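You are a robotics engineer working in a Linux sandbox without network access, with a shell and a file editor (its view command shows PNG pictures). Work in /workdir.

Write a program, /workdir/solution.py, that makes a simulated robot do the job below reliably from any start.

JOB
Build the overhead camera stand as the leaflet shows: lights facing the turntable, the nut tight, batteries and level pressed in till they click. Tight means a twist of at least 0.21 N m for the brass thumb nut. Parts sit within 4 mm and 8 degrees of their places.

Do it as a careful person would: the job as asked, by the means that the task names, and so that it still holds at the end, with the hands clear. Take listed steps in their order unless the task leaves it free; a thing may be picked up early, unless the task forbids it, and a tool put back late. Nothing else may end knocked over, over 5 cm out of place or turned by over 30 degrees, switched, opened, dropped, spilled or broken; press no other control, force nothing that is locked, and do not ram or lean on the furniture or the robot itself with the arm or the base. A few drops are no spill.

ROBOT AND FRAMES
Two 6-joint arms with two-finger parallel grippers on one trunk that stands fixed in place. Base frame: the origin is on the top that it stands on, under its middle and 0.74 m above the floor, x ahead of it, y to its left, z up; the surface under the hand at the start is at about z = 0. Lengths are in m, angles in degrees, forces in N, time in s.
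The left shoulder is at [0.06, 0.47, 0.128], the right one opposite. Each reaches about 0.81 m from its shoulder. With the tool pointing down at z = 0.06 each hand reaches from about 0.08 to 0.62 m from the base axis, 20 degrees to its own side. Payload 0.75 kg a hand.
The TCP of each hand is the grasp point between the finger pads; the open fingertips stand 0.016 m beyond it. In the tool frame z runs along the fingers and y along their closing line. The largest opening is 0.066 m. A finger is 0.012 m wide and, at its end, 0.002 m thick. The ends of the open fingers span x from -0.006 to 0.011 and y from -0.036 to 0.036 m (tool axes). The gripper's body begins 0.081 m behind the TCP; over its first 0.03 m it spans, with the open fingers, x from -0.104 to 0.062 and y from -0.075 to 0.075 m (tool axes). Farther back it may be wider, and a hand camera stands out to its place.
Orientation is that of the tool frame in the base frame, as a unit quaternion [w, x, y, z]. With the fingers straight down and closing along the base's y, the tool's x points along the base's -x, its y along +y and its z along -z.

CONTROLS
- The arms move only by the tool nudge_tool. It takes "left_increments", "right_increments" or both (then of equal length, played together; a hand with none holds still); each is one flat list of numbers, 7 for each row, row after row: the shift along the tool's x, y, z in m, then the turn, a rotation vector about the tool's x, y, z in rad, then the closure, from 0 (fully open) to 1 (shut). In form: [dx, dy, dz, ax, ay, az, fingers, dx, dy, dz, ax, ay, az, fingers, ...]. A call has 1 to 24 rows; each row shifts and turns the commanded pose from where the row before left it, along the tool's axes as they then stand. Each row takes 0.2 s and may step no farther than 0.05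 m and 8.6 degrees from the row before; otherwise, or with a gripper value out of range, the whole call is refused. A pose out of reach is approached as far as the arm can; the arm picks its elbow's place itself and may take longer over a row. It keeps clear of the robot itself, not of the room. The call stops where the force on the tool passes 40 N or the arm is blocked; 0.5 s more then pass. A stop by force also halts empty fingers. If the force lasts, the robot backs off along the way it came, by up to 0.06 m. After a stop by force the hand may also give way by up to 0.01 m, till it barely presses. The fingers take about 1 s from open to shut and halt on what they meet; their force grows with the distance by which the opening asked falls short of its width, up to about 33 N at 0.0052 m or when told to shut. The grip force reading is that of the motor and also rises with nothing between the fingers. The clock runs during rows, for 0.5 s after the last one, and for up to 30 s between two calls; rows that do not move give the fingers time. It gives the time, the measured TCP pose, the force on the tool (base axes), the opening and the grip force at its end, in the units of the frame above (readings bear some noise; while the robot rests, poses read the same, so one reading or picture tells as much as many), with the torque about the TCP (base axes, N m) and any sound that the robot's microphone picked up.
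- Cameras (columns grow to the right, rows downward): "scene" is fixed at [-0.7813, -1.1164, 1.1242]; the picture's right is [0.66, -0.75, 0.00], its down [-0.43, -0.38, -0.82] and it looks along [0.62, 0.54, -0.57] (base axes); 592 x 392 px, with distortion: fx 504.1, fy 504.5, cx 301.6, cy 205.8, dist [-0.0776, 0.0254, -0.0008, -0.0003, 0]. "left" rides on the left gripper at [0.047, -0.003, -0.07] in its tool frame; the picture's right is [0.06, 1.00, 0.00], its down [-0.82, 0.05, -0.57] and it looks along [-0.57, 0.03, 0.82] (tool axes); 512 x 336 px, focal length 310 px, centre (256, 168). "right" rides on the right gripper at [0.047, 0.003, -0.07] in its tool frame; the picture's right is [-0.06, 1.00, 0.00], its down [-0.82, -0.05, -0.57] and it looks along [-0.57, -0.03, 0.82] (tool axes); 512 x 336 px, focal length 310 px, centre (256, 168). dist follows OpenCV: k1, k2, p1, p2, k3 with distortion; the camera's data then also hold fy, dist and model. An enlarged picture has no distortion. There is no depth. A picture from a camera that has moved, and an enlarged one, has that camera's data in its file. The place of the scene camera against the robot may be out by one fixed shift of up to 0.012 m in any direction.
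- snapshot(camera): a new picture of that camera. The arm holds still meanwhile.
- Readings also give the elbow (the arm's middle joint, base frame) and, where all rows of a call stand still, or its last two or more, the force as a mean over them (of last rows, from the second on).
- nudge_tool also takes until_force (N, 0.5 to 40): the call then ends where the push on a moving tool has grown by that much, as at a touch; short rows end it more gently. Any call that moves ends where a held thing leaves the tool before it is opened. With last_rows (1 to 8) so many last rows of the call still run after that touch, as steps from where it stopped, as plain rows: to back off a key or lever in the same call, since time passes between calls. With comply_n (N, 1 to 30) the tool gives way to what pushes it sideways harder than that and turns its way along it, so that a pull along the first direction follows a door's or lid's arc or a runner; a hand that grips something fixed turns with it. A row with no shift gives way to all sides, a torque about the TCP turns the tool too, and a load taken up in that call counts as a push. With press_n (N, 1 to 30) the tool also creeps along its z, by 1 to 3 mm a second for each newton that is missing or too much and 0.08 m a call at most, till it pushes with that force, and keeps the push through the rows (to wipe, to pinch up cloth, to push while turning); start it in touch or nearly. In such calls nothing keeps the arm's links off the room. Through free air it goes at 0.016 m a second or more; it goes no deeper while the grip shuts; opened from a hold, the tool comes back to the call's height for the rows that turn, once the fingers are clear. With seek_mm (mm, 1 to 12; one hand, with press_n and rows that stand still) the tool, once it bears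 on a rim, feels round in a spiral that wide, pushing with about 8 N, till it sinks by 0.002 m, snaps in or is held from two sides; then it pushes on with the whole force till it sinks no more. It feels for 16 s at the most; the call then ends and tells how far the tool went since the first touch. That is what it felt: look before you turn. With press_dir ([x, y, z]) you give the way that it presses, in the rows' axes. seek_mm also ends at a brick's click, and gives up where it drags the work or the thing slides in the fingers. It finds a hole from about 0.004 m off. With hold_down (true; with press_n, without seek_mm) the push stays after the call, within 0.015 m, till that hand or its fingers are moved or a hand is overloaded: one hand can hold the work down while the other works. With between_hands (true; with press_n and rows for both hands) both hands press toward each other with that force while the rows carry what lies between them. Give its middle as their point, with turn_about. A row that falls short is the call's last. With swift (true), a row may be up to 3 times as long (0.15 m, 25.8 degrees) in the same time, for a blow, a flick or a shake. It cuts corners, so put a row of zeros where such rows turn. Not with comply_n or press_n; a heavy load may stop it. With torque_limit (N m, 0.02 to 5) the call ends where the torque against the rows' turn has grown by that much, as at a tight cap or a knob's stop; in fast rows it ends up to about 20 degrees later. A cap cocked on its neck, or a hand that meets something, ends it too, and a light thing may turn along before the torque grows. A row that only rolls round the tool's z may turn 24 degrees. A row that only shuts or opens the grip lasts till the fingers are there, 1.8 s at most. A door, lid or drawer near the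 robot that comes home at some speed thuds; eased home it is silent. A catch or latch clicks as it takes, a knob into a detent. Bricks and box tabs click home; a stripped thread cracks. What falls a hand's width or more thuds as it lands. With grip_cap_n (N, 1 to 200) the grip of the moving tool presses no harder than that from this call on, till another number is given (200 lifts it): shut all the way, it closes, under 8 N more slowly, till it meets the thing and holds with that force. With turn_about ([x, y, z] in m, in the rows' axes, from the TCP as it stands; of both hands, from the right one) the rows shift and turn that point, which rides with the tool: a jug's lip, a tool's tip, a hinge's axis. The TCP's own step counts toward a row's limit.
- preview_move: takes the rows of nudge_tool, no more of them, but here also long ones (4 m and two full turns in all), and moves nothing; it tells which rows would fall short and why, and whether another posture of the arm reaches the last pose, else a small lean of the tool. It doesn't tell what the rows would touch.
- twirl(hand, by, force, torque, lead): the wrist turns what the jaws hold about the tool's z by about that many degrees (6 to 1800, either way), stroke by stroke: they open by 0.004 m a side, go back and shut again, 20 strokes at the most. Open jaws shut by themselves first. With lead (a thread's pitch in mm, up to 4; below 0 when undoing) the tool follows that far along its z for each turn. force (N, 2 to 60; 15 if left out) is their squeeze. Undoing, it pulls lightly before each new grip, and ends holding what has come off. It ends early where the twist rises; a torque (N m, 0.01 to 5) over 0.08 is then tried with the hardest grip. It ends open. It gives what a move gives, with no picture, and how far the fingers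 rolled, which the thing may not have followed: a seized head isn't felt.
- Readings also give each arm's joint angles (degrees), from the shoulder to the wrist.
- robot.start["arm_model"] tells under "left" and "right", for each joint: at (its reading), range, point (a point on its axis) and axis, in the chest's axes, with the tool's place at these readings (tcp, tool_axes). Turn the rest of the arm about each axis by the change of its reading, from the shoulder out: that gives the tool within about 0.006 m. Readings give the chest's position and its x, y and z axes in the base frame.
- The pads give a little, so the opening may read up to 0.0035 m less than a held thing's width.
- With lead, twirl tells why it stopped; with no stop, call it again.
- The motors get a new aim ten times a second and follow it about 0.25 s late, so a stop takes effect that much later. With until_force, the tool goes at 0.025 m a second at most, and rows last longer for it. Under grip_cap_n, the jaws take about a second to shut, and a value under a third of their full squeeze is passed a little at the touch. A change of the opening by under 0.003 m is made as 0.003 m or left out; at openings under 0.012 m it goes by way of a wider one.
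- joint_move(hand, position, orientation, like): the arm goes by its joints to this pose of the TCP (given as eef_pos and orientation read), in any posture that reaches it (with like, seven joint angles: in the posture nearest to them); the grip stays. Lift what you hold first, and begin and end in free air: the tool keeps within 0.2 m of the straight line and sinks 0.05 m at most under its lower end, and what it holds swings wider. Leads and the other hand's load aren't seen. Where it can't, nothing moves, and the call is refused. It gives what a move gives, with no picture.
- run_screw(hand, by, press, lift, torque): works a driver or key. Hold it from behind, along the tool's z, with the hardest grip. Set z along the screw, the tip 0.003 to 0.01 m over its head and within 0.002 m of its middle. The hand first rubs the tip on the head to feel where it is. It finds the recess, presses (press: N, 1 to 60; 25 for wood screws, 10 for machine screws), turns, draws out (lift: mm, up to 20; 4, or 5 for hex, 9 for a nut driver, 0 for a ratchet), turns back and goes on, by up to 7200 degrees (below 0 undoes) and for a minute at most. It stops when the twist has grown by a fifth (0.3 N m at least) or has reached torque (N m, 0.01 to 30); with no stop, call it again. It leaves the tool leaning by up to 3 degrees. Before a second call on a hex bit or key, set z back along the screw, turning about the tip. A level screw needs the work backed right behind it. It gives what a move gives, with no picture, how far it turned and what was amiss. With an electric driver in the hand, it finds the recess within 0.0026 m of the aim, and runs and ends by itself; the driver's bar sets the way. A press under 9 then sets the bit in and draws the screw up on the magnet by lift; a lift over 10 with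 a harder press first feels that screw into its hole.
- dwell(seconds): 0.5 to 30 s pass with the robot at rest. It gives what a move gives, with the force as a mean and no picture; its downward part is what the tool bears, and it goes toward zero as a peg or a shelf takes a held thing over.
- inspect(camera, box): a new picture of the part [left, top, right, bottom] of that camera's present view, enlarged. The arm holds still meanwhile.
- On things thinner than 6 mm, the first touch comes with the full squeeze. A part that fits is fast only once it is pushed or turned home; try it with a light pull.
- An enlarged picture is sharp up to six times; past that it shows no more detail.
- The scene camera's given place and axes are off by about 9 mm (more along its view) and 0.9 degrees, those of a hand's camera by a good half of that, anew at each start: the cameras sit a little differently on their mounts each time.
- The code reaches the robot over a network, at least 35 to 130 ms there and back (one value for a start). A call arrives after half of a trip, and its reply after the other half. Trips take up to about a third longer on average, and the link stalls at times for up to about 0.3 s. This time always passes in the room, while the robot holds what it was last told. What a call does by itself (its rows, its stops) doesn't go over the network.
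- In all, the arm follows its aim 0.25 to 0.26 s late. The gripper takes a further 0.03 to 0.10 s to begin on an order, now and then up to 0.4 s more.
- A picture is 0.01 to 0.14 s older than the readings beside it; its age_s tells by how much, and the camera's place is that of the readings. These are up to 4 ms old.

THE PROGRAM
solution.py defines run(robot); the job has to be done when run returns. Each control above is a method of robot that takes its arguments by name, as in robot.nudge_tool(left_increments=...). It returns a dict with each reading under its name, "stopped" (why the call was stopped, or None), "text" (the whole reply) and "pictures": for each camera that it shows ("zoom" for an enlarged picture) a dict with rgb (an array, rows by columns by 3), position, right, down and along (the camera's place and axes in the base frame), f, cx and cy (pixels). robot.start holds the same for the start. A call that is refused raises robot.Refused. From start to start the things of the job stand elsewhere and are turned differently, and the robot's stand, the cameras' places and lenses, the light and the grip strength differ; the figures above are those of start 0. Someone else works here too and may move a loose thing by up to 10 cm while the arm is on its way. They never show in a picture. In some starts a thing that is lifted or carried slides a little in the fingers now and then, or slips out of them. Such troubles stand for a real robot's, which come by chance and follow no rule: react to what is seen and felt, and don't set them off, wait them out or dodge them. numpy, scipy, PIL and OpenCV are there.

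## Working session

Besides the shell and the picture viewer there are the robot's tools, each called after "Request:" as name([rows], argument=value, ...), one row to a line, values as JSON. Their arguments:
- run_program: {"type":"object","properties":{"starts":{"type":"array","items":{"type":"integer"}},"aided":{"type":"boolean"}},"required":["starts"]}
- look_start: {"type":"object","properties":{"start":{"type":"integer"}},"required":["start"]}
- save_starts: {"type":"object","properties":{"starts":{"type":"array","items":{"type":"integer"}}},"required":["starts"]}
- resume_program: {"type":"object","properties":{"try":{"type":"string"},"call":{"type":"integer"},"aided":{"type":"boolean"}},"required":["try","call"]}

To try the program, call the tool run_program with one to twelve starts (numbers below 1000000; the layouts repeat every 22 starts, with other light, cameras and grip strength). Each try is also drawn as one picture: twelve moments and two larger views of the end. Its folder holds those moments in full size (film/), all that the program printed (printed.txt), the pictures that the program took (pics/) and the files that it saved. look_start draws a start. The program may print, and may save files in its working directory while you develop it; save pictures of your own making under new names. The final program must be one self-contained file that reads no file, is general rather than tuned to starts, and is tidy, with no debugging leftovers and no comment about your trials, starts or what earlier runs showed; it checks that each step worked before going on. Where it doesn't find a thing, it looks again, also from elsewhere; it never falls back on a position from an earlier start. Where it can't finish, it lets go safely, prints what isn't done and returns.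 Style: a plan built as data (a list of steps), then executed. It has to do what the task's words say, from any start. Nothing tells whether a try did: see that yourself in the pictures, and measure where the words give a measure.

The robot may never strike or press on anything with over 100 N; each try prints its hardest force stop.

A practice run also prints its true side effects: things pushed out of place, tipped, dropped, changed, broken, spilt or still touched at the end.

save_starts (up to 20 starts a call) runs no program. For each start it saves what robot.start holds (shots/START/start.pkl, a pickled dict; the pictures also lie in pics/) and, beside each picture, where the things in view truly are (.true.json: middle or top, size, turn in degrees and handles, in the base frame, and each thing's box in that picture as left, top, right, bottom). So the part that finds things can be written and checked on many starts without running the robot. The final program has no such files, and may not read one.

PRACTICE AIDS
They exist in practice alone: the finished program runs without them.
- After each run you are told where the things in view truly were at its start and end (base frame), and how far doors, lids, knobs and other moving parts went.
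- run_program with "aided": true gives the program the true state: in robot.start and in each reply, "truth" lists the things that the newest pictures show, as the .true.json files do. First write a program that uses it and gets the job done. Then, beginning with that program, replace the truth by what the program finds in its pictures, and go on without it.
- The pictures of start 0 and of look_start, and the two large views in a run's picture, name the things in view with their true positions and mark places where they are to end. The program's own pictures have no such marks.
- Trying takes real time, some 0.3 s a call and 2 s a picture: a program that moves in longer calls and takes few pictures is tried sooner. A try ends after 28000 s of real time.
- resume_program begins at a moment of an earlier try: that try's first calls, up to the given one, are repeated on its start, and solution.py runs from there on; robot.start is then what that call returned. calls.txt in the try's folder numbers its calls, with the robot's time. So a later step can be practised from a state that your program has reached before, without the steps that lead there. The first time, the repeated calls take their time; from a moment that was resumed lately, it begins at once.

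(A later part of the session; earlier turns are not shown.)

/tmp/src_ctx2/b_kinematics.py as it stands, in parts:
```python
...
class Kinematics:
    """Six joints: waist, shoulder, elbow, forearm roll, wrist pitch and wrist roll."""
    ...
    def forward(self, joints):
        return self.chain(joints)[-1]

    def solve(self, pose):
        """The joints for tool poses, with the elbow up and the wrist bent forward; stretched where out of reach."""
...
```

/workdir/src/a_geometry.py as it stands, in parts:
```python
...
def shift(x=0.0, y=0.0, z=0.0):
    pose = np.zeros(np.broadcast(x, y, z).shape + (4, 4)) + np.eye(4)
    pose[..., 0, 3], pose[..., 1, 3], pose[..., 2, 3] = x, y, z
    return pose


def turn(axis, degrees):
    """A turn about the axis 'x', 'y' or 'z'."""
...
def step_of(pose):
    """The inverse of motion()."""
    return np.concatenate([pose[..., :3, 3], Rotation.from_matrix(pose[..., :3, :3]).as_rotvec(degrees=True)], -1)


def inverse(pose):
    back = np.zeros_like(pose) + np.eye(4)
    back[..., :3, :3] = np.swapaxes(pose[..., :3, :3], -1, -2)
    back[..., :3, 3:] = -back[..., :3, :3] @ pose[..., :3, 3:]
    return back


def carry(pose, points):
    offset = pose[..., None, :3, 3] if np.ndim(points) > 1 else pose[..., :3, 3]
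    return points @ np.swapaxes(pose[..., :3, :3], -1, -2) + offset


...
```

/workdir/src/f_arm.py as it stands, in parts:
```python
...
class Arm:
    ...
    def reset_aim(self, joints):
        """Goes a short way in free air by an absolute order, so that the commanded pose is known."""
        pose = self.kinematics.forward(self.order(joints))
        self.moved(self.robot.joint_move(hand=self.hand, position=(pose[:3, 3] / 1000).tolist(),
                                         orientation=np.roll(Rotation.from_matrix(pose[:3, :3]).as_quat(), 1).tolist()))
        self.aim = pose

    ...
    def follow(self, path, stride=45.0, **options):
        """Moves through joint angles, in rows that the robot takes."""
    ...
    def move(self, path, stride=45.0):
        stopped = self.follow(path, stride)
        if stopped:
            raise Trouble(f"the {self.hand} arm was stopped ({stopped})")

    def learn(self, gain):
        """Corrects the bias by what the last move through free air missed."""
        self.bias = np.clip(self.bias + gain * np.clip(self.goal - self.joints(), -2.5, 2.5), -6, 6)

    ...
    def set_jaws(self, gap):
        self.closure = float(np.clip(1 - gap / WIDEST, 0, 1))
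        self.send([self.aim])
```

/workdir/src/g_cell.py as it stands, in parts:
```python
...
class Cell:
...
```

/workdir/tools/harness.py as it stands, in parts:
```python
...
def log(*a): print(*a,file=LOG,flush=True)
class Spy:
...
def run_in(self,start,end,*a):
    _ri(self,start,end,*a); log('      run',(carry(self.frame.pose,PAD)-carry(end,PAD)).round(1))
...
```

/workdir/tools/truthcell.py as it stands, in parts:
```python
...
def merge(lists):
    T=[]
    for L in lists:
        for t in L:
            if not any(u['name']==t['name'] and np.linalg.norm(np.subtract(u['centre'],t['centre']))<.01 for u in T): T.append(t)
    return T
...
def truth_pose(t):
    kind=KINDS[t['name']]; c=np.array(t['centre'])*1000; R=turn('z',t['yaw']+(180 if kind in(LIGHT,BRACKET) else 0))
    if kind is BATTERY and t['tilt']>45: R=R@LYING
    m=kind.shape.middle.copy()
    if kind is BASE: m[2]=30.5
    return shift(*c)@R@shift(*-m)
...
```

```bash
cd /workdir; cat tools/harness.py tools/truthcell.py tools/core.py tools/lg.sh tools/montage.py
```

```text
"""dev harness: logging robot, picture sheets, checkpoints"""
import sys,time,os; sys.path.insert(0,'/workdir/tools')
import core
from truthcell import *
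LOG=open('log.txt','w')
def log(*a): print(*a,file=LOG,flush=True)
class Spy:
    def __init__(s,robot,calls=0): s.robot=robot; s.start=robot.start; s.n=calls; s.last=robot.start; s.truths=[robot.start.get('truth') or []]; s.t=robot.start['t']
    def __getattr__(s,name):
        f=getattr(s.robot,name)
        if not callable(f) or name=='Refused': return f
        def call(**k):
            r=f(**k); s.n+=1
            if r.get('truth'): s.truths.append(r['truth'])
            if 't' in r and 'left_eef_pos' in r:
                s.last=r; s.t=r['t']
                extra=[l for l in r['text'].split('\n') if not any(l.startswith(p) for p in('t:','left_','right_','chest'))]
                if r['stopped'] or any(w in r['text'] for w in('sound','short','heard','commanded')): log('   !',s.n,name,r['stopped'],'|'.join(extra)[:400])
            return r
        return call
_see=core.Cell.see; COUNT=[0]; SAVE=[True]
def see(self,pictures,wanted,fresh=()):
    with open(f'see{COUNT[0]+1:03d}.pkl','wb') as f: P(f).dump((self,pictures,wanted,fresh))
    t=time.time(); before={th:th.pose.copy() for th in wanted}; S=_see(self,pictures,wanted,fresh); COUNT[0]+=1
    txt=' '.join('%s %.2f/%d d%s'%(th.name.split()[-1],*support_of(th,S),np.round(step_of(inverse(before[th])@th.pose),1).tolist()) for th in wanted if support_of(th,S)[1]>30)
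    log('   see',COUNT[0],'%.1fs'%(time.time()-t),txt,'eyes',[np.round(step_of(inverse(p.eye.parent.expected)@p.eye.parent.pose),1).tolist() for p in pictures])
    if SAVE[0]: sheet([(255*(p.rgb/255.)**.6).astype(np.uint8) for p in pictures]+[overlay(p,S,1) for p in pictures],f'./see{COUNT[0]:03d}.jpg',len(pictures))
    return S
core.Cell.see=see
_settle=core.Arm.settle
def settle(self,start,pose,tip,*a):
    n=self.robot.n; r=_settle(self,start,pose,tip,*a)
    log('   settle',self.hand,self.robot.n-n,'calls miss',carry(self.frame.pose,tip)-carry(pose,tip),'ang %.2f'%gap_between(self.frame.pose,pose)[1],'bias',self.bias); return r
core.Arm.settle=settle
def traced(cls,name):
    f=getattr(cls,name)
    def g(self,*a):
        r=f(self,*a); R=self.arm.robot.last
        log('  ',name,'call',self.arm.robot.n,'off',self.offset().round(1),'F',R[self.arm.hand+'_wrist_force'],'gap %.1f'%self.arm.gap); return r
    setattr(cls,name,g)
for n in 'look line_up wiggle enter lower release'.split(): traced(core.Fitting,n)
_take=core.take
def take(cell,m,th):
    log('  take',th.name,m.arm.hand,'to',m.to,'tilt %.0f'%(180-lean(th.world()@m.grip)),'pad',carry(m.grip,PAD).round(0),'call',cell.robot.n); _take(cell,m,th); log('  took gap',m.arm.gap)
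core.take=take
_ri=core.Arm.run_in
def run_in(self,start,end,*a):
    _ri(self,start,end,*a); log('      run',(carry(self.frame.pose,PAD)-carry(end,PAD)).round(1))
core.Arm.run_in=run_in
def checkpoint(spy,name,state):
    with open(f'cp_{name}.pkl','wb') as f: P(f).dump(state)
    log('== checkpoint',name,'call',spy.n,'t',spy.t)
def truth_start(spy):
    cell=Cell(spy)
    for arm in cell.arms:
        arm.follow([arm.motors+[0,-14,0,0,0,0]]); arm.reset_aim(PARKED)
    covs=[]; SV=[]
    for arm in cell.arms:
        pics=[]
        for w,r in ((15,168),(40,168),(65,168),(90,168),(112,168),(15,90),(0,-90)):
            arm.move([np.array([w,-38,100,0,72,r])]); arm.learn(.4); pics.append(cell.shoot(arm)); SV.append((arm.hand,arm.motors,pics[-1].rgb,pics[-1].f,pics[-1].centre))
        covs.append(fit_mount(arm,pics[:3])); arm.move([PARKED])
    T=merge(spy.truths); log(len(T),[t['name'] for t in T])
    fill(cell,T); keep=cell.things; cell.things=[cell.base]
    cell.fixtures.append((Shape(box(600,2000,(0,270),at=(560,0)),spacing=500),np.eye(4))); 
    fx=cell.sightings
    def sg(p,w): return [s for s in fx(p,w) if s.shape is not cell.fixtures[-1][0]]
    cell.sightings=sg; B=cell.base.pose.copy(); calibrate(cell,covs); del cell.sightings; cell.fixtures.pop()
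    log('cal',[a.offsets for a in cell.arms],step_of(inverse(B)@cell.base.pose)); cell.things=keep
    pickle.dump((SV,T,[(a.offsets,a.mount) for a in cell.arms],cell.base.pose,spy.start),open('survey.pkl','wb'))
    x0=max(carry(t.world(),t.shape.corners)[:,0].max() for t in cell.things if abs(t.middle()[1])<250)+15
    cell.fixtures+=[(Shape(taper((x0,x0+200,-350,350,0),(x0+150,x0+200,-350,350,270)),spacing=100),np.eye(4)),(Shape(box(2000,100,(0,900),at=(0,740)),box(2000,100,(0,900),at=(0,-760)),spacing=500),np.eye(4))]
    cell.table=(-50,x0,-600,600); cell.base.built=True
    return cell
"""dev: build a Cell from truth lists"""
import sys; sys.path.insert(0,'/workdir/tools')
from core import *
KINDS={k.name:k for k in list(globals().values()) if isinstance(k,Kind)}
class FakeRobot:
    def __init__(s,start): s.start=start
def merge(lists):
    T=[]
    for L in lists:
        for t in L:
            if not any(u['name']==t['name'] and np.linalg.norm(np.subtract(u['centre'],t['centre']))<.01 for u in T): T.append(t)
    return T
def saved_truth(k): return merge([json.load(open(f))['things'] for f in glob.glob(f'/workdir/shots/{k}/pics/*.true.json')])
def truth_pose(t):
    kind=KINDS[t['name']]; c=np.array(t['centre'])*1000; R=turn('z',t['yaw']+(180 if kind in(LIGHT,BRACKET) else 0))
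    if kind is BATTERY and t['tilt']>45: R=R@LYING
    m=kind.shape.middle.copy()
    if kind is BASE: m[2]=30.5
    return shift(*c)@R@shift(*-m)
def fill(cell,T):
    by=lambda n:[t for t in T if t['name']==n]
    def add(kind,pose,parent=None):
        th=Thing(kind,pose)
        if parent: th.anchor(pose,spread((1,1,.3,1.5,1.5,2)),parent)
        else: th.lie_at(pose)
        cell.things.append(th); return th
    for t in T:
        k=KINDS.get(t['name'])
        if k in(BASE,TURNTABLE,LIGHT,BATTERY,BRACKET,NUT,CAMERA,LEVEL):
            P=truth_pose(t); P[2,3]=k.resting(np.block([[P[:3,:3],np.zeros((3,1))],[np.zeros(3),1]]))[2,3] if k is not BASE else 0
            th=add(k,P)
            if k is BASE: cell.base=th
    p=[np.array(t['centre'][:2])*1000 for t in by('light post')]; d=p[1]-p[0]
    block=add(BLOCK,shift(*(p[0]+p[1])/2)@turn('z',np.degrees(np.arctan2(d[1],d[0]))))
    for k,x in((POST,-55),(COLUMN,0),(POST,55)): add(k,shift(x,0,6),block)
    b=by('black bounce card')[0]; c=np.array(b['centre'][:2])*1000; d=c-np.array(by('daylight diffuser')[0]['centre'][:2])*1000
    R=turn('z',b['yaw']); R=R if R[:2,1]@d>0 else R@turn('z',180)
    rack=add(RACK,shift(*c)@R@shift(y=-66))
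    for k,y in((DIFFUSER,-66),(DIFFUSER,-22),(WHITE_CARD,22),(BLACK_CARD,66)): add(k,shift(0,y,6),rack)

Picture.__getstate__=lambda s:{k:v for k,v in s.__dict__.items() if k not in('smooth','distances')}
SHAPES={'S'+k.name:k.shape for k in KINDS.values()}; SHAPES.update({'K'+k.name:k for k in KINDS.values()})
SHAPES.update(HAND=HAND,LOWER=LOWER_ARM,TOP=TOP_ARM,FOOT=FOOT,MAST=MAST,F1=FINGERS[1],F2=FINGERS[-1]); IDS={id(v):k for k,v in SHAPES.items()}
class P(pickle.Pickler):
    def persistent_id(s,o): return 'robot' if type(o).__name__=='Spy' else IDS.get(id(o))
def restore(spy,path):
    class U(pickle.Unpickler):
        def persistent_load(s,i): return spy if i=='robot' else SHAPES[i]
    return U(open(path,'rb')).load()
"""dev: load src modules (a..upto) into one namespace"""
import glob, os, pickle, sys, json
import numpy as np, cv2
from PIL import Image
np.set_printoptions(precision=2,suppress=True,linewidth=200)
for _f in sorted(glob.glob('/workdir/src/[a-z]_*.py')):
    exec(compile(open(_f).read(),_f,'exec'),globals())
def overlay(pic, sightings, scale=2, gamma=0.6, crop=None):
    im=(255*(pic.rgb/255.)**gamma).astype(np.uint8)
    im=cv2.resize(im,None,fx=scale,fy=scale,interpolation=cv2.INTER_CUBIC)
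    cols=[(255,0,0),(0,255,0),(0,120,255),(255,255,0),(255,0,255),(0,255,255)]
    k=0
    for s in sightings:
        if s.picture is not pic or not s.fitted: continue
        t=s.find_trace(sightings)
        for u,v in t.pixel:
            x,y=int((u+.5)*scale),int((v+.5)*scale)
            im[y:y+1,x:x+1]=cols[k%6]
            if scale>=2: im[y:y+2,x:x+2]=cols[k%6]
        k+=1
    return im
def sheet(ims,out,cols=3,labels=None,scale=1.0):
    h=max(i.shape[0] for i in ims); w=max(i.shape[1] for i in ims)
    M=np.zeros((h*((len(ims)+cols-1)//cols),w*cols,3),np.uint8)
    for k,i in enumerate(ims):
        i=np.ascontiguousarray(i).copy()
        if labels: cv2.putText(i,str(labels[k]),(4,16),cv2.FONT_HERSHEY_SIMPLEX,0.5,(255,255,0),1,cv2.LINE_AA)
        M[(k//cols)*h:(k//cols)*h+i.shape[0],(k%cols)*w:(k%cols)*w+i.shape[1]]=i
    if scale!=1: M=cv2.resize(M,None,fx=scale,fy=scale,interpolation=cv2.INTER_AREA)
    Image.fromarray(M).save(out if '/' in out else '/workdir/pics/'+out)
#!/bin/bash
# lg.sh RUN FROMPATTERN [N]: compact log
awk "/$2/{f=1} f" /workdir/runs/$1/log.txt | sed -e 's/, /,/g' -e 's/  */ /g' -e 's/ eyes.*//' -e 's/\[ /[/g' -e 's/ \]/]/g' | awk '/^ run/{printf "%s",substr($0,5); r=1; next} {if(r)printf "\n"; r=0; print}' | grep -v -E "^ (settle|enter|release|line_up)|File|~~|^ +(r=f|self\.|f\.)" | cut -c1-${4:-210} | head -${3:-80}
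import sys, numpy as np
from PIL import Image, ImageDraw
def montage(paths, out, cols=3, scale=1.0, labels=None):
    ims=[Image.open(p).convert('RGB') if isinstance(p,str) else Image.fromarray(p) for p in paths]
    w=max(i.width for i in ims); h=max(i.height for i in ims)
    w2,h2=int(w*scale),int(h*scale)
    rows=(len(ims)+cols-1)//cols
    M=Image.new('RGB',(w2*cols,h2*rows))
    for k,i in enumerate(ims):
        j=i.resize((int(i.width*scale),int(i.height*scale)),Image.LANCZOS)
        d=ImageDraw.Draw(j); d.text((3,3),labels[k] if labels else (paths[k][-30:] if isinstance(paths[k],str) else str(k)),fill=(255,255,0))
        M.paste(j,((k%cols)*w2,(k//cols)*h2))
    M.save(out)
if __name__=='__main__':
    montage(sys.argv[4:],sys.argv[1],int(sys.argv[2]),float(sys.argv[3]))
```

View /workdir/start0/pics/000_scene.png

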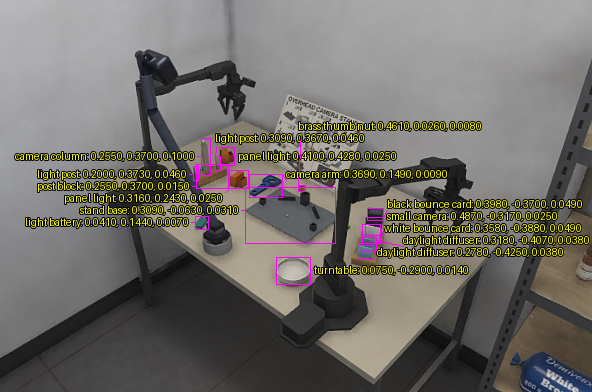

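```bash
cd /workdir; ls pics; ls runs/014_start3 | head -80; python3 -c "
import json
T=json.load(open('shots/3/pics/000_scene.true.json'))
for t in T['things']: print(t)
"
```

```text
id.png
m1.png
m2.png
calls.txt
cp_battery_low.pkl
cp_cal.pkl
cp_left_diffuser.pkl
cp_left_light.pkl
cp_left_post.pkl
film
film.png
log.txt
pics
printed.txt
see001.jpg
see001.pkl
see002.jpg
see002.pkl
see003.jpg
see003.pkl
see004.jpg
see004.pkl
see005.jpg
see005.pkl
see006.jpg
see006.pkl
see007.jpg
see007.pkl
see008.jpg
see008.pkl
see009.jpg
see009.pkl
see010.jpg
see010.pkl
see011.jpg
see011.pkl
see012.jpg
see012.pkl
see013.jpg
see013.pkl
see014.jpg
see014.pkl
see015.jpg
see015.pkl
see016.jpg
see016.pkl
see017.jpg
see017.pkl
see018.jpg
see018.pkl
see019.jpg
see019.pkl
see020.jpg
see020.pkl
see021.jpg
see021.pkl
see022.jpg
see022.pkl
see023.jpg
see023.pkl
see024.jpg
see024.pkl
see025.jpg
see025.pkl
see026.jpg
see026.pkl
see027.jpg
see027.pkl
see028.jpg
see028.pkl
see029.jpg
see029.pkl
solution.py
survey.pkl
{'name': 'stand base', 'centre': [0.258, -0.057, 0.031], 'size': [0.3, 0.205, 0.061], 'yaw': 19.0, 'tilt': 0, 'foot_top_z': [0.0, 0.061], 'box': [218, 193, 342, 294]}
{'name': 'turntable', 'centre': [0.179, -0.339, 0.014], 'size': [0.11, 0.11, 0.028], 'yaw': -14.0, 'tilt': 0, 'foot_top_z': [0.0, 0.028], 'box': [300, 301, 346, 344]}
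{'name': 'camera column', 'centre': [0.278, 0.339, 0.1], 'size': [0.02, 0.02, 0.187], 'yaw': -95.0, 'tilt': 0, 'foot_top_z': [0.006, 0.193], 'box': [207, 113, 221, 160]}
{'name': 'camera arm', 'centre': [0.338, 0.17, 0.009], 'size': [0.064, 0.146, 0.018], 'yaw': -86.0, 'tilt': 0, 'foot_top_z': [0.0, 0.019], 'box': [236, 168, 282, 201]}
{'name': 'small camera', 'centre': [0.311, -0.509, 0.025], 'size': [0.056, 0.038, 0.05], 'yaw': 61.0, 'tilt': 0, 'foot_top_z': [0.0, 0.05], 'box': [403, 326, 427, 355]}
{'name': 'light post', 'centre': [0.223, 0.344, 0.046], 'size': [0.012, 0.012, 0.08], 'yaw': -95.0, 'tilt': 0, 'foot_top_z': [0.006, 0.086], 'box': [196, 147, 203, 164]}
{'name': 'panel light', 'centre': [0.354, 0.427, 0.025], 'size': [0.056, 0.055, 0.05], 'yaw': -85.0, 'tilt': 0, 'foot_top_z': [0.0, 0.05], 'box': [215, 125, 234, 147]}
{'name': 'daylight diffuser', 'centre': [0.308, -0.404, 0.038], 'size': [0.048, 0.004, 0.064], 'yaw': -92.0, 'tilt': 0, 'foot_top_z': [0.006, 0.07], 'box': [374, 295, 391, 320]}
{'name': 'light post', 'centre': [0.332, 0.334, 0.046], 'size': [0.012, 0.012, 0.08], 'yaw': -95.0, 'tilt': 0, 'foot_top_z': [0.006, 0.086], 'box': [228, 135, 235, 153]}
{'name': 'panel light', 'centre': [0.573, 0.234, 0.025], 'size': [0.056, 0.055, 0.05], 'yaw': 0.0, 'tilt': 0, 'foot_top_z': [0.0, 0.05], 'box': [302, 130, 322, 151]}
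{'name': 'daylight diffuser', 'centre': [0.352, -0.406, 0.038], 'size': [0.048, 0.004, 0.064], 'yaw': -92.0, 'tilt': 0, 'foot_top_z': [0.006, 0.07], 'box': [388, 287, 405, 312]}
{'name': 'white bounce card', 'centre': [0.396, -0.407, 0.049], 'size': [0.06, 0.004, 0.085], 'yaw': -92.0, 'tilt': 0, 'foot_top_z': [0.006, 0.091], 'box': [400, 271, 422, 304]}
{'name': 'black bounce card', 'centre': [0.439, -0.409, 0.049], 'size': [0.06, 0.004, 0.085], 'yaw': -92.0, 'tilt': 0, 'foot_top_z': [0.006, 0.091], 'box': [413, 262, 436, 296]}
{'name': 'brass thumb nut', 'centre': [0.349, -0.288, 0.008], 'size': [0.028, 0.028, 0.016], 'yaw': 166.0, 'tilt': 0, 'foot_top_z': [0.0, 0.016], 'box': [356, 271, 368, 282]}
{'name': 'bubble level', 'centre': [0.533, -0.307, 0.008], 'size': [0.018, 0.018, 0.016], 'yaw': 126.0, 'tilt': 0, 'foot_top_z': [0.0, 0.016], 'box': [414, 245, 421, 254]}
{'name': 'light battery', 'centre': [0.473, 0.142, 0.007], 'size': [0.03, 0.014, 0.056], 'yaw': -178.0, 'tilt': 90, 'foot_top_z': [0.0, 0.014]}
```

```bash
cd /workdir; ls runs/011_start11 runs/011_start4 runs/010_start11 | head -60; cat runs/011_start11/solution.py; tail -30 runs/014_start3/log.txt | cut -c1-400; tail -12 runs/014_start3/calls.txt | cut -c1-300
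```

```text
runs/010_start11:
calls.txt
film
film.png
log.txt
pics
printed.txt
solution.py

runs/011_start11:
calls.txt
film
film.png
ident.pkl
log.txt
pics
printed.txt
solution.py

runs/011_start4:
calls.txt
film
film.png
ident.pkl
log.txt
pics
printed.txt
solution.py
import sys; sys.path.insert(0,'/workdir/tools')
from harness import *
def run(robot):
    spy=Spy(robot); cell=Cell(spy); arm=cell.arms[1]; R=[]
    arm.follow([arm.kinematics.solve(shift(z=80)@arm.aim)]); arm.reset_aim(PARKED)
    T=shift(330,-80,230)@turn('z',40)@DOWN@turn('y',-15); q=arm.kinematics.solve(T); arm.move([q+[0,-3,0,0,0,0]]); arm.reset_aim(q)
    def go(tag,path):
        arm.follow(path); r=spy.last
        R.append((tag,np.array(path)-q,arm.motors-q,r['t'],r['right_wrist_force'],r['right_torque'],r['right_joint angles']))
        pickle.dump((q,R),open('ident.pkl','wb'))
    log(q)
    for j in range(6):
        e=np.eye(6)[j]
        for v in np.r_[np.arange(0,1.25,.1),np.arange(1.1,-1.25,-.1),np.arange(-1.1,.05,.1)]: go(f'ramp{j}',[q+v*e])
    rng=np.random.default_rng(0); b=np.array([-1,-1,-1,-1,1,1.])
    for name,prof in dict(a=[1,1,0],b=[1,1,.5,0],c=[1,1,.5,.2,.05,0],d=[1,1,.8,.6,.4,.2,0],e=[2,2,1.2,.5,0],f=[.5,.5,0]).items():
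        for i in range(10):
            o=rng.uniform(-.3,.3,6); go('prof'+name,[q+o+1.5*b*f for f in prof])
        for i in range(3): go('rest'+name,[q+o]*4)
    # dither profiles: decaying oscillation round the goal
    for name,prof in dict(g=[1,-.8,.6,-.45,.3,-.2,.1,0],h=[1,1,-.7,-.7,.5,.5,-.35,-.35,.2,.2,0],i=[.7,-.7,.7,-.7,.6,-.6,.5,-.5,.4,-.4,.3,-.3,.2,-.2,.1,-.1,0]).items():
        for i in range(8):
            o=rng.uniform(-.3,.3,6); go('prof'+name,[q+o+1.2*b*f for f in prof])
      run [-0.4  1.2  1.6]
  took gap 28.9
      run [0.6 0.9 2.3]
      run [-0.1  0.7  0.7]
   settle right 2 calls miss [-0.24  0.72  0.7 ] ang 0.36 bias [-0.2  -1.13  0.18 -0.29 -0.73 -0.03]
   see 27 3.3s battery 0.83/1181 d[0.1, 0.6, 2.1, 0.3, -0.4, -0.3] base 0.91/1108 d[0.4, -0.0, -0.0, -0.0, 0.0, -0.2] light 0.80/2477 d[0.1, -0.2, -0.3, 0.2, -0.3, 0.0] post 0.92/34 d[0.0, -0.1, -0.3, -0.1, 0.1, 0.2] diffuser 0.88/854 d[0.1, 0.5, 0.8, 0.0, -0.2, 0.3] eyes [[1.7, 0.9, -1.1, -0.1, -0.1, -0.1], [1.6, -0.5, -2.0, -0.3, -0.1, -0.3], [-0.1, 0.4, 0.1, 0.2, 0.2, -0.0]]
   look call 247 off [-1.2  0.8 40.4  0.2 -0.9 -0.1] F [0.1, 1.1, 1.8] gap 28.9
      run [ 0.3 -1.5  0. ]
      run [ 0.   0.9 -0.6]
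      run [0.6 0.2 0.4]
      run [-0.5  0.3 -0.4]
      run [-0.9  0.2  0.3]
   settle right 5 calls miss [-0.87  0.23  0.26] ang 0.12 bias [-0.22 -1.05  0.03 -0.27 -0.63 -0.13]
   line_up call 252 off [ 0.3  0.9 35.3 -0.1 -0.1  0. ] F [0.9, -0.1, 1.3] gap 28.9
      run [-0.9  0.6  0.3]
   see 28 3.1s battery 0.76/1127 d[0.1, 0.0, 1.0, 0.1, 0.3, -0.0] base 0.94/1134 d[0.3, -0.3, 0.0, 0.0, 0.0, 0.0] light 0.84/2544 d[-0.1, -0.1, 0.3, -0.2, 0.2, -0.1] post 0.91/120 d[-0.1, 0.1, 0.3, -0.1, -0.1, 0.0] diffuser 0.58/685 d[-0.5, -0.5, -1.2, -0.8, 0.4, -0.6] eyes [[0.0, -0.5, 0.9, 0.1, -0.4, 0.1], [2.7, 0.7, -2.4, -0.1, -0.2, -0.1], [0.5, 0.2, 0.1, -0.1, 0.1, -0.0]]
   look call 257 off [ 0.3  0.4 25.1 -0.1  0.6  0.1] F [-0.8, 0.6, 1.6] gap 28.9
   enter call 257 off [ 0.3  0.4 25.1 -0.1  0.6  0.1] F [-0.8, 0.6, 1.6] gap 28.9
   wiggle call 260 off [ 3.1 -0.6 15.2 -0.5 -0.5  0.7] F [-1.0, -4.6, 3.7] gap 28.9
   lower call 260 off [ 3.1 -0.6 15.2 -0.5 -0.5  0.7] F [-1.0, -4.6, 3.7] gap 28.9
== checkpoint battery_low call 260 t 576.8
  press 10 [ 4.49 -1.81 14.8  -0.81 -0.96  0.54] [-1.1, -4.8, 11.4] t: 579.8|right joints allow a turn about the tool's z of: [280.0, -60.0]
  press 18 [ 5.94 -2.71 14.06 -1.22 -1.48  0.5 ] [-3.2, -5.2, 19.7] t: 582.9|right joints allow a turn about the tool's z of: [280.0, -60.0]
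  press 26 [ 8.89 -3.62 12.7  -1.81 -2.29  0.75] [-2.9, -7.1, 26.9] t: 585.9|right joints allow a turn about the tool's z of: [280.0, -60.0]
  still [ 8.89 -3.62 12.6  -1.81 -2.29  0.75] [-3.7, -7.3, 27.3]
  still [ 8.93 -3.83 12.51 -1.92 -2.27  0.75] [-5.2, -6.7, 25.7]
   see 29 2.9s battery 0.92/822 d[-0.1, -1.7, 7.6, -2.3, -1.6, -0.1] base 0.58/1152 d[-1.7, 0.5, 0.0, -0.0, -0.0, 0.1] light 0.59/2536 d[-0.2, 0.7, -0.4, 1.7, 0.7, -0.4] post 0.25/123 d[0.3, 0.2, -0.4, -0.1, -0.2, -0.0] diffuser 0.41/719 d[0.4, -0.1, -0.7, -0.3, -0.1, 0.7] eyes [[-0.6, 2.6, 2.1, -0.1, -0.0, -0.0], [-2.1, 0.9, -1.3, 0.2, -0.4, 0.2], [2.9, -0.7, 0.8, -0.1, 0.3, 0.1]]
   look call 271 off [-0.1 -1.7 13.8 -2.3 -1.6 -0.1] F [-0.4, -0.1, -2.2] gap 41.3
   release call 271 off [-0.1 -1.7 13.8 -2.3 -1.6 -0.1] F [-0.4, -0.1, -2.2] gap 41.3
  SEATED False
260 576.8 s nudge_tool
261 579.8 s nudge_tool
262 582.9 s nudge_tool
263 585.9 s nudge_tool
264 587.2 s nudge_tool
265 588.4 s nudge_tool
266 589.5 s nudge_tool
267 591.7 s nudge_tool
268 591.9 s inspect
269 595.1 s nudge_tool
270 595.2 s inspect
271 595.4 s snapshot
```

```bash
cd /workdir; export OMP_NUM_THREADS=1; cat > /tmp/k1.py <<'E'
import sys; sys.path.insert(0,'/workdir/tools')
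from core import *
st=pickle.load(open('shots/11/start.pkl','rb'))
kin=Kinematics(st,'right')
def jac(q):
    T=kin.forward(q); J=np.zeros((6,6))
    for j in range(6):
        d=np.zeros(6); d[j]=1e-3; T2=kin.forward(q+d)
        J[:3,j]=(T2-T)[:3,3]/1000/(1e-3*DEG); J[3:,j]=Rotation.from_matrix(T2[:3,:3]@T[:3,:3].T).as_rotvec()/(1e-3*DEG)
    return J
for run in('011_start11','011_start4'):
    q,R=pickle.load(open(f'runs/{run}/ident.pkl','rb'))
    for j in range(6):
        rows=[r for r in R if r[0]==f'ramp{j}']
        e=np.array([r[1][-1][j]-r[2][j] for r in rows]); tau=np.array([(jac(q+r[2]).T@np.r_[r[4],r[5]])[j] for r in rows])
        k,c=np.polyfit(e,tau,1); print(run,j,'K Nm/deg %.3f  Nm/rad %.1f c %.2f resid %.3f erange %.2f'%(k,k/DEG,c,np.std(tau-k*e-c),np.ptp(e)))
E
python3 /tmp/k1.py
```

```text
011_start11 0 K Nm/deg -0.606  Nm/rad -34.7 c -0.03 resid 0.271 erange 1.07
011_start11 1 K Nm/deg -0.404  Nm/rad -23.2 c -0.39 resid 0.409 erange 1.69
011_start11 2 K Nm/deg -1.672  Nm/rad -95.8 c -2.11 resid 0.771 erange 1.16
011_start11 3 K Nm/deg -0.156  Nm/rad -8.9 c -0.02 resid 0.119 erange 0.86
011_start11 4 K Nm/deg -1.524  Nm/rad -87.3 c 0.34 resid 0.489 erange 1.10
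011_start11 5 K Nm/deg -0.096  Nm/rad -5.5 c -0.00 resid 0.032 erange 1.43
011_start4 0 K Nm/deg -0.516  Nm/rad -29.6 c 0.02 resid 0.205 erange 0.81
011_start4 1 K Nm/deg -0.662  Nm/rad -37.9 c -0.61 resid 0.342 erange 1.55
011_start4 2 K Nm/deg -2.881  Nm/rad -165.0 c -3.61 resid 0.821 erange 0.94
011_start4 3 K Nm/deg -0.199  Nm/rad -11.4 c -0.02 resid 0.104 erange 0.92
011_start4 4 K Nm/deg -1.588  Nm/rad -91.0 c 0.44 resid 0.418 erange 0.90
011_start4 5 K Nm/deg -0.138  Nm/rad -7.9 c -0.02 resid 0.038 erange 1.57
```

```bash
cd /workdir; cat > solution.py <<'E'
import sys; sys.path.insert(0,'/workdir/tools')
from harness import *
def run(robot):
    spy=Spy(robot); cell=Cell(spy); R=[]
    T=merge(spy.truths); B=truth_pose([t for t in T if t['name']=='stand base'][0])
    spot=carry(B,np.array([0,-65,11.]))
    for arm in cell.arms:
        arm.follow([arm.motors+[0,-14,0,0,0,0]]); arm.reset_aim(PARKED)
    arm=cell.arms[1 if spot[1]<0 else 0]; arm.set_jaws(0)
    d=spot-arm.kinematics.shoulder; yaw=np.degrees(np.arctan2(d[1],d[0]))
    for tx,ty,roll in((0,0,0),(0,-30,0),(25,0,90),(-20,-15,0),(0,25,90)):
        def at(h): return shift(*spot+UP*h)@turn('z',yaw)@turn('x',tx)@turn('y',ty)@DOWN@turn('z',roll)@shift(z=-16)
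        arm.move([arm.kinematics.solve(at(130))]); arm.reset_aim(arm.kinematics.solve(at(70)))
        for i in range(3): arm.run_in(at(70),at(45)); arm.learn(.8)
        for h in np.arange(42,-50,-3):
            s=arm.follow([arm.kinematics.solve(at(h))]*3); r=spy.last
            F=r[arm.hand+'_wrist_force']
            R.append((tx,ty,h,arm.kinematics.solve(arm.aim),arm.motors,F,r[arm.hand+'_torque'],s)); pickle.dump((arm.hand,R),open('k.pkl','wb'))
            log(tx,ty,h,step_of(inverse(at(0))@arm.kinematics.forward(arm.motors)),F,s)
            if s or F[2]>30: break
        arm.follow([arm.kinematics.solve(at(70))])
E
```

```text
(no output)
```

Request:
run_program(starts=[3,11], aided=true)

```text
start 3: the program ran to its end; ended at 211 s after 144 calls; force stops 0; side effects: none; picture: runs/015_start3/film.png
truly, at the start (base frame, m): stand base middle [0.258, -0.057, 0.031], turned 19.0 degrees; turntable middle [0.179, -0.339, 0.014], turned -14.0 degrees; camera column middle [0.278, 0.339, 0.1], turned -95.0 degrees; camera arm middle [0.338, 0.17, 0.009], turned -86.0 degrees; small camera middle [0.311, -0.509, 0.025], turned 61.0 degrees; light post middle [0.223, 0.344, 0.046], turned -95.0 degrees; panel light middle [0.354, 0.427, 0.025], turned -85.0 degrees; daylight diffuser middle [0.308, -0.404, 0.038], turned -92.0 degrees; light post middle [0.332, 0.334, 0.046], turned -95.0 degrees; panel light middle [0.573, 0.234, 0.025], turned 0.0 degrees; daylight diffuser middle [0.352, -0.406, 0.038], turned -92.0 degrees; white bounce card middle [0.396, -0.407, 0.049], turned -92.0 degrees; black bounce card middle [0.439, -0.409, 0.049], turned -92.0 degrees; brass thumb nut middle [0.349, -0.288, 0.008], turned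 166.0 degrees; bubble level middle [0.533, -0.307, 0.008], turned 126.0 degrees; light battery middle [0.473, 0.142, 0.007], turned -178.0 degrees
truly, at the end (base frame, m): stand base middle [0.258, -0.057, 0.031], turned 19.0 degrees; turntable middle [0.179, -0.339, 0.014], turned -14.0 degrees; camera column middle [0.278, 0.339, 0.1], turned -95.0 degrees; camera arm middle [0.338, 0.17, 0.009], turned -86.0 degrees; small camera middle [0.311, -0.509, 0.025], turned 61.0 degrees; light post middle [0.223, 0.344, 0.046], turned -95.0 degrees; panel light middle [0.354, 0.427, 0.025], turned -85.0 degrees; daylight diffuser middle [0.308, -0.404, 0.038], turned -92.0 degrees; light post middle [0.332, 0.334, 0.046], turned -95.0 degrees; panel light middle [0.573, 0.234, 0.025], turned 0.0 degrees; daylight diffuser middle [0.352, -0.406, 0.038], turned -92.0 degrees; white bounce card middle [0.396, -0.407, 0.049], turned -92.0 degrees; black bounce card middle [0.439, -0.409, 0.049], turned -92.0 degrees; brass thumb nut middle [0.349, -0.288, 0.008], turned 166.0 degrees; bubble level middle [0.533, -0.307, 0.008], turned 126.0 degrees; light battery middle [0.473, 0.142, 0.007], turned -178.0 degrees

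start 11: the program ran to its end; ended at 218 s after 155 calls; force stops 0; side effects: none; picture: runs/015_start11/film.png
truly, at the start (base frame, m): stand base middle [0.267, 0.03, 0.031], turned -90.0 degrees; turntable middle [0.245, -0.23, 0.014], turned -97.0 degrees; camera column middle [0.291, 0.384, 0.1], turned -84.0 degrees; camera arm middle [0.089, 0.269, 0.009], turned 2.0 degrees; small camera middle [0.418, -0.253, 0.025], turned -176.0 degrees; light post middle [0.236, 0.379, 0.046], turned -84.0 degrees; panel light middle [0.171, 0.293, 0.025], turned -85.0 degrees; daylight diffuser middle [0.272, -0.424, 0.038], turned -59.0 degrees; light post middle [0.346, 0.39, 0.046], turned -84.0 degrees; panel light middle [0.422, 0.268, 0.025], turned 146.0 degrees; daylight diffuser middle [0.31, -0.402, 0.038], turned -59.0 degrees; white bounce card middle [0.348, -0.38, 0.049], turned -59.0 degrees; black bounce card middle [0.386, -0.357, 0.049], turned -59.0 degrees; brass thumb nut middle [0.037, -0.306, 0.008], turned -180.0 degrees; bubble level middle [0.092, -0.23, 0.008], turned -6.0 degrees; light battery middle [0.277, 0.248, 0.007], turned -76.0 degrees
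truly, at the end (base frame, m): stand base middle [0.267, 0.03, 0.031], turned -90.0 degrees; turntable middle [0.245, -0.23, 0.014], turned -97.0 degrees; camera column middle [0.291, 0.384, 0.1], turned -84.0 degrees; camera arm middle [0.089, 0.269, 0.009], turned 2.0 degrees; small camera middle [0.418, -0.253, 0.025], turned -176.0 degrees; panel light middle [0.171, 0.293, 0.025], turned -85.0 degrees; daylight diffuser middle [0.272, -0.424, 0.038], turned -59.0 degrees; light post middle [0.346, 0.39, 0.046], turned -84.0 degrees; panel light middle [0.422, 0.268, 0.025], turned 146.0 degrees; daylight diffuser middle [0.31, -0.402, 0.038], turned -59.0 degrees; white bounce card middle [0.348, -0.38, 0.049], turned -59.0 degrees; black bounce card middle [0.386, -0.357, 0.049], turned -59.0 degrees; brass thumb nut middle [0.037, -0.306, 0.008], turned -180.0 degrees; bubble level middle [0.092, -0.23, 0.008], turned -6.0 degrees; light battery middle [0.277, 0.248, 0.007], turned -76.0 degrees; light battery middle [0.414, 0.048, 0.007], turned 63.0 degrees
```

```bash
cd /workdir; export OMP_NUM_THREADS=1; head -60 runs/015_start3/log.txt | cut -c1-200; cat > /tmp/k2.py <<'E'
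import sys; sys.path.insert(0,'/workdir/tools')
from core import *
def jac(kin,q):
    T=kin.forward(q); J=np.zeros((6,6))
    for j in range(6):
        d=np.zeros(6); d[j]=1e-3; T2=kin.forward(q+d)
        J[:3,j]=(T2-T)[:3,3]/1000/(1e-3*DEG); J[3:,j]=Rotation.from_matrix(T2[:3,:3]@T[:3,:3].T).as_rotvec()/(1e-3*DEG)
    return J
for n in(3,11):
    st=pickle.load(open(f'shots/{n}/start.pkl','rb')); hand,R=pickle.load(open(f'runs/015_start{n}/k.pkl','rb')); kin=Kinematics(st,hand)
    for key in dict.fromkeys((r[0],r[1]) for r in R):
        rows=[r for r in R if r[:2]==key]; out=''
        E=np.array([r[3]-r[4] for r in rows]); TA=np.array([jac(kin,r[4]).T@np.r_[r[5],r[6]] for r in rows])
        for j in range(6):
            k,c=np.polyfit(E[:,j],TA[:,j],1); out+=' | %6.3f r%.2f e%.1f'%(-k,np.std(TA[:,j]-k*E[:,j]-c),np.ptp(E[:,j]))
        print(n,key,out)
E
python3 /tmp/k2.py
```

```text
      run [-3.  -4.2 -9.7]
      run [-1.2 -1.3 -1.2]
      run [-0.5  0.4  0.2]
0 0 42 [ -0.42   0.57 -40.2   -0.37   0.19  -0.1 ] [-0.1, 0.6, 1.7] None
0 0 39 [ -0.06   0.58 -37.2   -0.31   0.09  -0.1 ] [0.5, 1.4, 1.4] None
0 0 36 [ -0.2    0.55 -34.1   -0.31   0.09  -0.1 ] [0.3, 0.6, 2.6] None
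0 0 33 [ -0.72   0.28 -30.8   -0.26  -0.01  -0.1 ] [0.7, 1.3, 2.2] None
0 0 30 [ -1.3    0.29 -29.1   -0.26  -0.01  -0.1 ] [0.6, 0.6, 1.2] None
0 0 27 [ -0.94   0.31 -25.9   -0.26  -0.01  -0.1 ] [1.6, 0.5, 2.7] None
0 0 24 [ -1.08   0.27 -23.1   -0.31   0.09  -0.1 ] [-0.7, 0.8, 2.5] None
0 0 21 [ -0.79  -0.02 -19.6   -0.31   0.09  -0.1 ] [0.2, 0.9, 1.3] None
0 0 18 [ -1.1    0.05 -17.4   -0.31   0.09  -0.1 ] [-0.5, 0.9, 1.3] None
0 0 15 [ -0.19   0.19 -14.3   -0.31   0.09  -0.1 ] [0.9, 1.0, 1.5] None
0 0 12 [ -0.57  -0.04 -11.1   -0.31   0.09   0.06] [0.5, 0.2, 1.7] None
0 0 9 [-1.15 -0.03 -7.9  -0.26 -0.01  0.06] [0.6, -0.1, 2.5] None
0 0 6 [-0.71 -0.08 -4.4  -0.31  0.09  0.06] [0.2, 0.6, 2.4] None
0 0 3 [-0.26 -0.12 -1.4  -0.31  0.09  0.06] [0.1, 1.3, 2.3] None
0 0 0 [-0.5  -0.32  0.3  -0.31  0.09  0.06] [-0.2, -1.0, 6.4] None
0 0 -3 [-0.45 -0.23  0.3  -0.31  0.09  0.06] [-0.1, -1.4, 10.9] None
0 0 -6 [-0.81 -0.25  0.3  -0.3  -0.17  0.06] [-2.6, -4.0, 17.8] None
0 0 -9 [-1.92 -0.14  0.3  -0.29 -0.42  0.06] [-3.3, -5.1, 19.1] None
0 0 -12 [-2.37 -0.1   0.4  -0.43 -0.63  0.06] [-4.4, -7.1, 25.5] None
0 0 -15 [-2.61 -0.3   0.1  -0.38 -0.73  0.06] [-5.8, -8.7, 29.7] None
0 0 -18 [-3.2  -0.29  0.1  -0.42 -0.89  0.06] [-5.4, -8.6, 34.4] None
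      run [-0.4  0.8  0. ]
      run [ 0.8 -0.5  0.6]
      run [-0.5 -0.6  0.5]
0 -30 42 [-20.43  -1.37 -36.87   0.04   0.08  -0.02] [0.7, -0.2, 1.9] None
0 -30 39 [-19.43  -1.34 -33.52   0.08   0.23  -0.03] [0.2, 0.0, 2.2] None
0 -30 36 [-18.49  -1.35 -31.17   0.04   0.08  -0.02] [1.3, 0.6, 1.9] None
0 -30 33 [-17.04  -1.27 -28.78  -0.     0.06  -0.17] [0.9, 0.5, 2.4] None
0 -30 30 [-15.61  -1.09 -25.33  -0.     0.06  -0.17] [-0.3, 0.5, 1.2] None
0 -30 27 [-14.11  -1.09 -22.74  -0.     0.06  -0.17] [0.6, 1.3, 2.8] None
0 -30 24 [-12.8   -1.17 -20.37  -0.     0.06  -0.17] [0.5, 0.2, 2.5] None
0 -30 21 [-11.24  -0.95 -17.7   -0.     0.06  -0.17] [1.2, 0.6, 2.2] None
0 -30 18 [ -9.83  -1.4  -14.46  -0.     0.06  -0.17] [1.3, -0.1, 2.2] None
0 -30 15 [ -7.34  -1.46 -12.21   0.12   0.1   -0.1 ] [1.9, 0.3, 2.4] None
0 -30 12 [-6.2  -1.07 -9.75  0.12  0.1  -0.1 ] [1.0, 1.0, 2.2] None
0 -30 9 [-4.53 -1.8  -6.91  0.29  0.09 -0.08] [-0.3, -0.6, 2.0] None
0 -30 6 [-3.4  -1.55 -4.55  0.23  0.18 -0.07] [1.4, 0.2, 2.3] None
0 -30 3 [-1.65 -1.66 -1.87  0.23  0.18 -0.07] [1.1, 0.4, 1.8] None
0 -30 0 [-0.59 -1.62  0.87  0.23  0.18 -0.07] [0.5, 1.4, 1.8] None
0 -30 -3 [-1.06 -1.53  1.83  0.16 -0.16 -0.  ] [-0.2, -0.9, 5.8] None
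0 -30 -6 [-2.22 -1.41  2.5   0.23 -0.61 -0.19] [0.2, -2.0, 8.6] None
0 -30 -9 [-4.06 -1.5   3.91  0.21 -1.32 -0.19] [-2.2, -4.0, 12.9] None
0 -30 -12 [-5.38 -1.49  4.67  0.22 -1.84 -0.25] [-1.1, -5.2, 16.7] None
0 -30 -15 [-6.42 -1.42  5.39  0.2  -2.28 -0.2 ] [-3.2, -7.3, 19.3] None
0 -30 -18 [-7.48 -1.21  6.11  0.15 -2.7  -0.24] [-4.5, -8.5, 24.0] None
0 -30 -21 [-8.82 -1.42  6.89  0.06 -3.28 -0.28] [-5.2, -9.4, 26.3] None
0 -30 -24 [-9.91 -1.66  7.64  0.23 -3.75 -0.12] [-6.3, -11.9, 29.7] None
0 -30 -27 [-11.24  -1.65   8.4    0.17  -4.2   -0.21] [-6.7, -12.7, 32.4] None
      run [ 1.5 -1.3 -1.9]
      run [ 0.5  0.5 -0.8]
      run [-0.2 -0.1  0.6]
25 0 42 [ 17.81   0.03 -38.15   0.05  -0.14  -0.08] [0.3, 0.5, 2.3] None
25 0 39 [ 15.9   -1.08 -34.29   0.34  -0.11   0.25] [-0.3, -1.2, 0.6] None
25 0 36 [ 14.78  -0.84 -32.39   0.24  -0.21   0.08] [-0.4, 2.0, 1.8] None
25 0 33 [ 12.98  -0.32 -29.14   0.24  -0.21   0.08] [0.6, 0.8, 3.4] None
25 0 30 [ 11.91  -0.04 -27.     0.18  -0.2    0.32] [0.0, 0.9, 2.0] None
25 0 27 [ 10.54  -0.59 -23.77   0.18  -0.2    0.32] [0.8, 0.7, 2.8] None
3 (0, 0)  | -0.067 r0.20 e0.2 |  5.670 r0.48 e2.2 |  3.418 r0.50 e1.1 |  0.551 r0.09 e0.2 |  1.411 r0.18 e2.3 |  0.075 r0.02 e0.2
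3 (0, -30)  | -0.872 r0.23 e0.2 |  4.118 r0.46 e3.0 |  4.041 r0.36 e1.1 | -0.003 r0.04 e1.5 |  0.960 r0.15 e0.8 |  0.013 r0.02 e1.7
3 (25, 0)  |  1.216 r0.23 e0.7 |  4.480 r0.65 e2.7 |  3.634 r0.67 e0.8 |  0.678 r0.13 e1.3 |  1.575 r0.19 e2.3 |  0.003 r0.03 e0.4
3 (-20, -15)  |  1.245 r0.20 e0.2 |  4.254 r0.39 e2.8 |  3.568 r0.41 e1.0 |  1.365 r0.12 e0.7 |  1.607 r0.20 e1.4 |  0.068 r0.03 e0.7
3 (0, 25)  | -1.017 r0.23 e0.1 |  5.400 r0.59 e2.3 |  3.760 r0.87 e0.7 |  0.466 r0.10 e0.1 |  1.597 r0.29 e2.5 |  0.280 r0.02 e0.2
11 (0, 0)  | -0.196 r0.24 e0.3 |  5.403 r1.18 e2.3 |  3.124 r1.01 e0.9 |  0.390 r0.08 e0.2 |  1.355 r0.24 e2.1 |  0.342 r0.02 e0.2
11 (0, -30)  | -0.154 r0.27 e0.1 |  4.061 r0.41 e3.4 |  3.727 r0.55 e1.3 |  0.014 r0.06 e1.4 |  1.237 r0.21 e0.9 |  0.018 r0.04 e1.6
11 (25, 0)  |  1.401 r0.22 e0.4 |  4.919 r0.61 e2.7 |  3.135 r0.56 e1.1 |  1.301 r0.10 e1.1 |  1.375 r0.13 e2.3 |  0.142 r0.03 e0.2
11 (-20, -15)  |  2.578 r0.25 e0.3 |  4.688 r0.45 e2.6 |  3.606 r0.58 e1.2 |  0.985 r0.10 e1.1 |  1.273 r0.21 e1.4 |  0.181 r0.03 e0.4
11 (0, 25)  | -0.170 r0.24 e0.2 |  5.292 r1.03 e2.7 |  3.376 r1.27 e1.2 | -0.578 r0.11 e0.2 |  1.449 r0.42 e2.8 |  0.184 r0.02 e0.2
```

```bash
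cd /workdir; export OMP_NUM_THREADS=1; cat >> /tmp/k2.py <<'E'
print()
for n in(3,11):
    st=pickle.load(open(f'shots/{n}/start.pkl','rb')); hand,R=pickle.load(open(f'runs/015_start{n}/k.pkl','rb')); kin=Kinematics(st,hand)
    for key in dict.fromkeys((r[0],r[1]) for r in R):
        rows=[r for r in R if r[:2]==key]
        free=[r for r in rows if r[2]>8]; e0=np.mean([r[3]-r[4] for r in free],0); w0=np.mean([np.r_[r[5],r[6]] for r in free],0)
        last=rows[-2:]; e=np.mean([r[3]-r[4] for r in last],0)-e0; w=np.mean([np.r_[r[5],r[6]] for r in last],0)-w0
        tau=jac(kin,rows[-1][4]).T@w
        print(n,key,'q',rows[-1][4].round(0),'\n   e',e,'w',w,'tau',tau,'K',-tau/e)
E
python3 /tmp/k2.py | tail -20
```

```text
3 (0, 0) q [ 58.  20. 102.   1.  57.  -0.] 
   e [ 0.13  1.96  0.81 -0.14 -1.89  0.1 ] w [-5.98 -9.37 30.17 -0.43  0.3  -0.  ] tau [  0.04 -10.95  -3.2    0.07   2.65   0.01] K [-0.36  5.6   3.95  0.46  1.4  -0.05]
3 (0, -30) q [ 58.  10. 129.  -0.   7.  -0.] 
   e [-0.02  2.63  0.76  0.79  0.67 -0.74] w [ -7.25 -12.64  28.89  -0.04  -0.    -0.02] tau [ -0.27 -10.59  -3.27  -0.02  -0.8    0.  ] K [-14.2    4.03   4.29   0.02   1.19   0.01]
3 (25, 0) q [ 45.  24. 101.  29.  63.  62.] 
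   e [ 0.62  2.39  0.54 -1.15 -2.    0.09] w [ -5.12 -10.92  28.7   -0.15   0.23   0.08] tau [ -0.61 -10.33  -2.42   0.85   3.34   0.04] K [ 0.98  4.31  4.47  0.73  1.67 -0.42]
3 (-20, -15) q [ 69.  15. 115. -36.  41.  35.] 
   e [-0.08  2.55  0.83  0.48 -1.22  0.42] w [ -7.13 -10.61  29.74  -0.34   0.12  -0.1 ] tau [  0.12 -10.63  -3.15  -0.77   2.12  -0.05] K [1.54 4.18 3.77 1.61 1.73 0.12]
3 (0, 25) q [58. 37. 76.  0. 91. 90.] 
   e [-0.03  1.95  0.44 -0.04 -1.91 -0.08] w [-2.06 -3.58 26.43 -0.27  0.19 -0.06] tau [ -0.12 -10.39  -3.5    0.02   3.29   0.05] K [-4.06  5.32  7.93  0.59  1.72  0.6 ]
11 (0, 0) q [72. 28. 89.  0. 62.  0.] 
   e [ 0.14  1.92  0.35 -0.03 -1.62 -0.07] w [-2.92  9.72 27.34  0.54  0.19  0.03] tau [ -0.13 -11.05  -3.33   0.     2.53   0.04] K [0.93 5.77 9.6  0.08 1.56 0.51]
11 (0, -30) q [ 72.  16. 118.  -2.  11.   2.] 
   e [-0.03  3.02  1.03  0.93  0.6  -1.09] w [-3.86 12.61 28.63  0.17  0.1   0.01] tau [ -0.12 -11.93  -4.34   0.02  -0.9    0.03] K [-4.2   3.95  4.21 -0.02  1.51  0.03]
11 (25, 0) q [ 83.  32.  87. -28.  67. -66.] 
   e [-0.27  2.31  0.86  0.9  -2.11  0.06] w [-4.1   8.63 28.12  0.36 -0.04  0.11] tau [  0.52 -11.62  -3.7   -1.26   2.9   -0.05] K [1.91 5.04 4.28 1.4  1.38 0.96]
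11 (-20, -15) q [ 62.  23. 104.  34.  44. -31.] 
   e [ 0.23  2.33  0.95 -0.81 -1.21 -0.09] w [-1.3  10.03 26.4   0.26  0.31 -0.08] tau [ -0.83 -10.81  -3.88   0.87   1.49   0.11] K [3.59 4.64 4.09 1.08 1.23 1.16]
11 (0, 25) q [ 72.  48.  57.  -0.  99. -90.] 
   e [ 0.1   2.28  0.76 -0.03 -2.48 -0.02] w [-2.    5.03 28.13  0.39  0.05 -0.01] tau [  0.17 -12.27  -4.02  -0.01   3.7    0.02] K [-1.81  5.38  5.28 -0.18  1.49  1.23]
```

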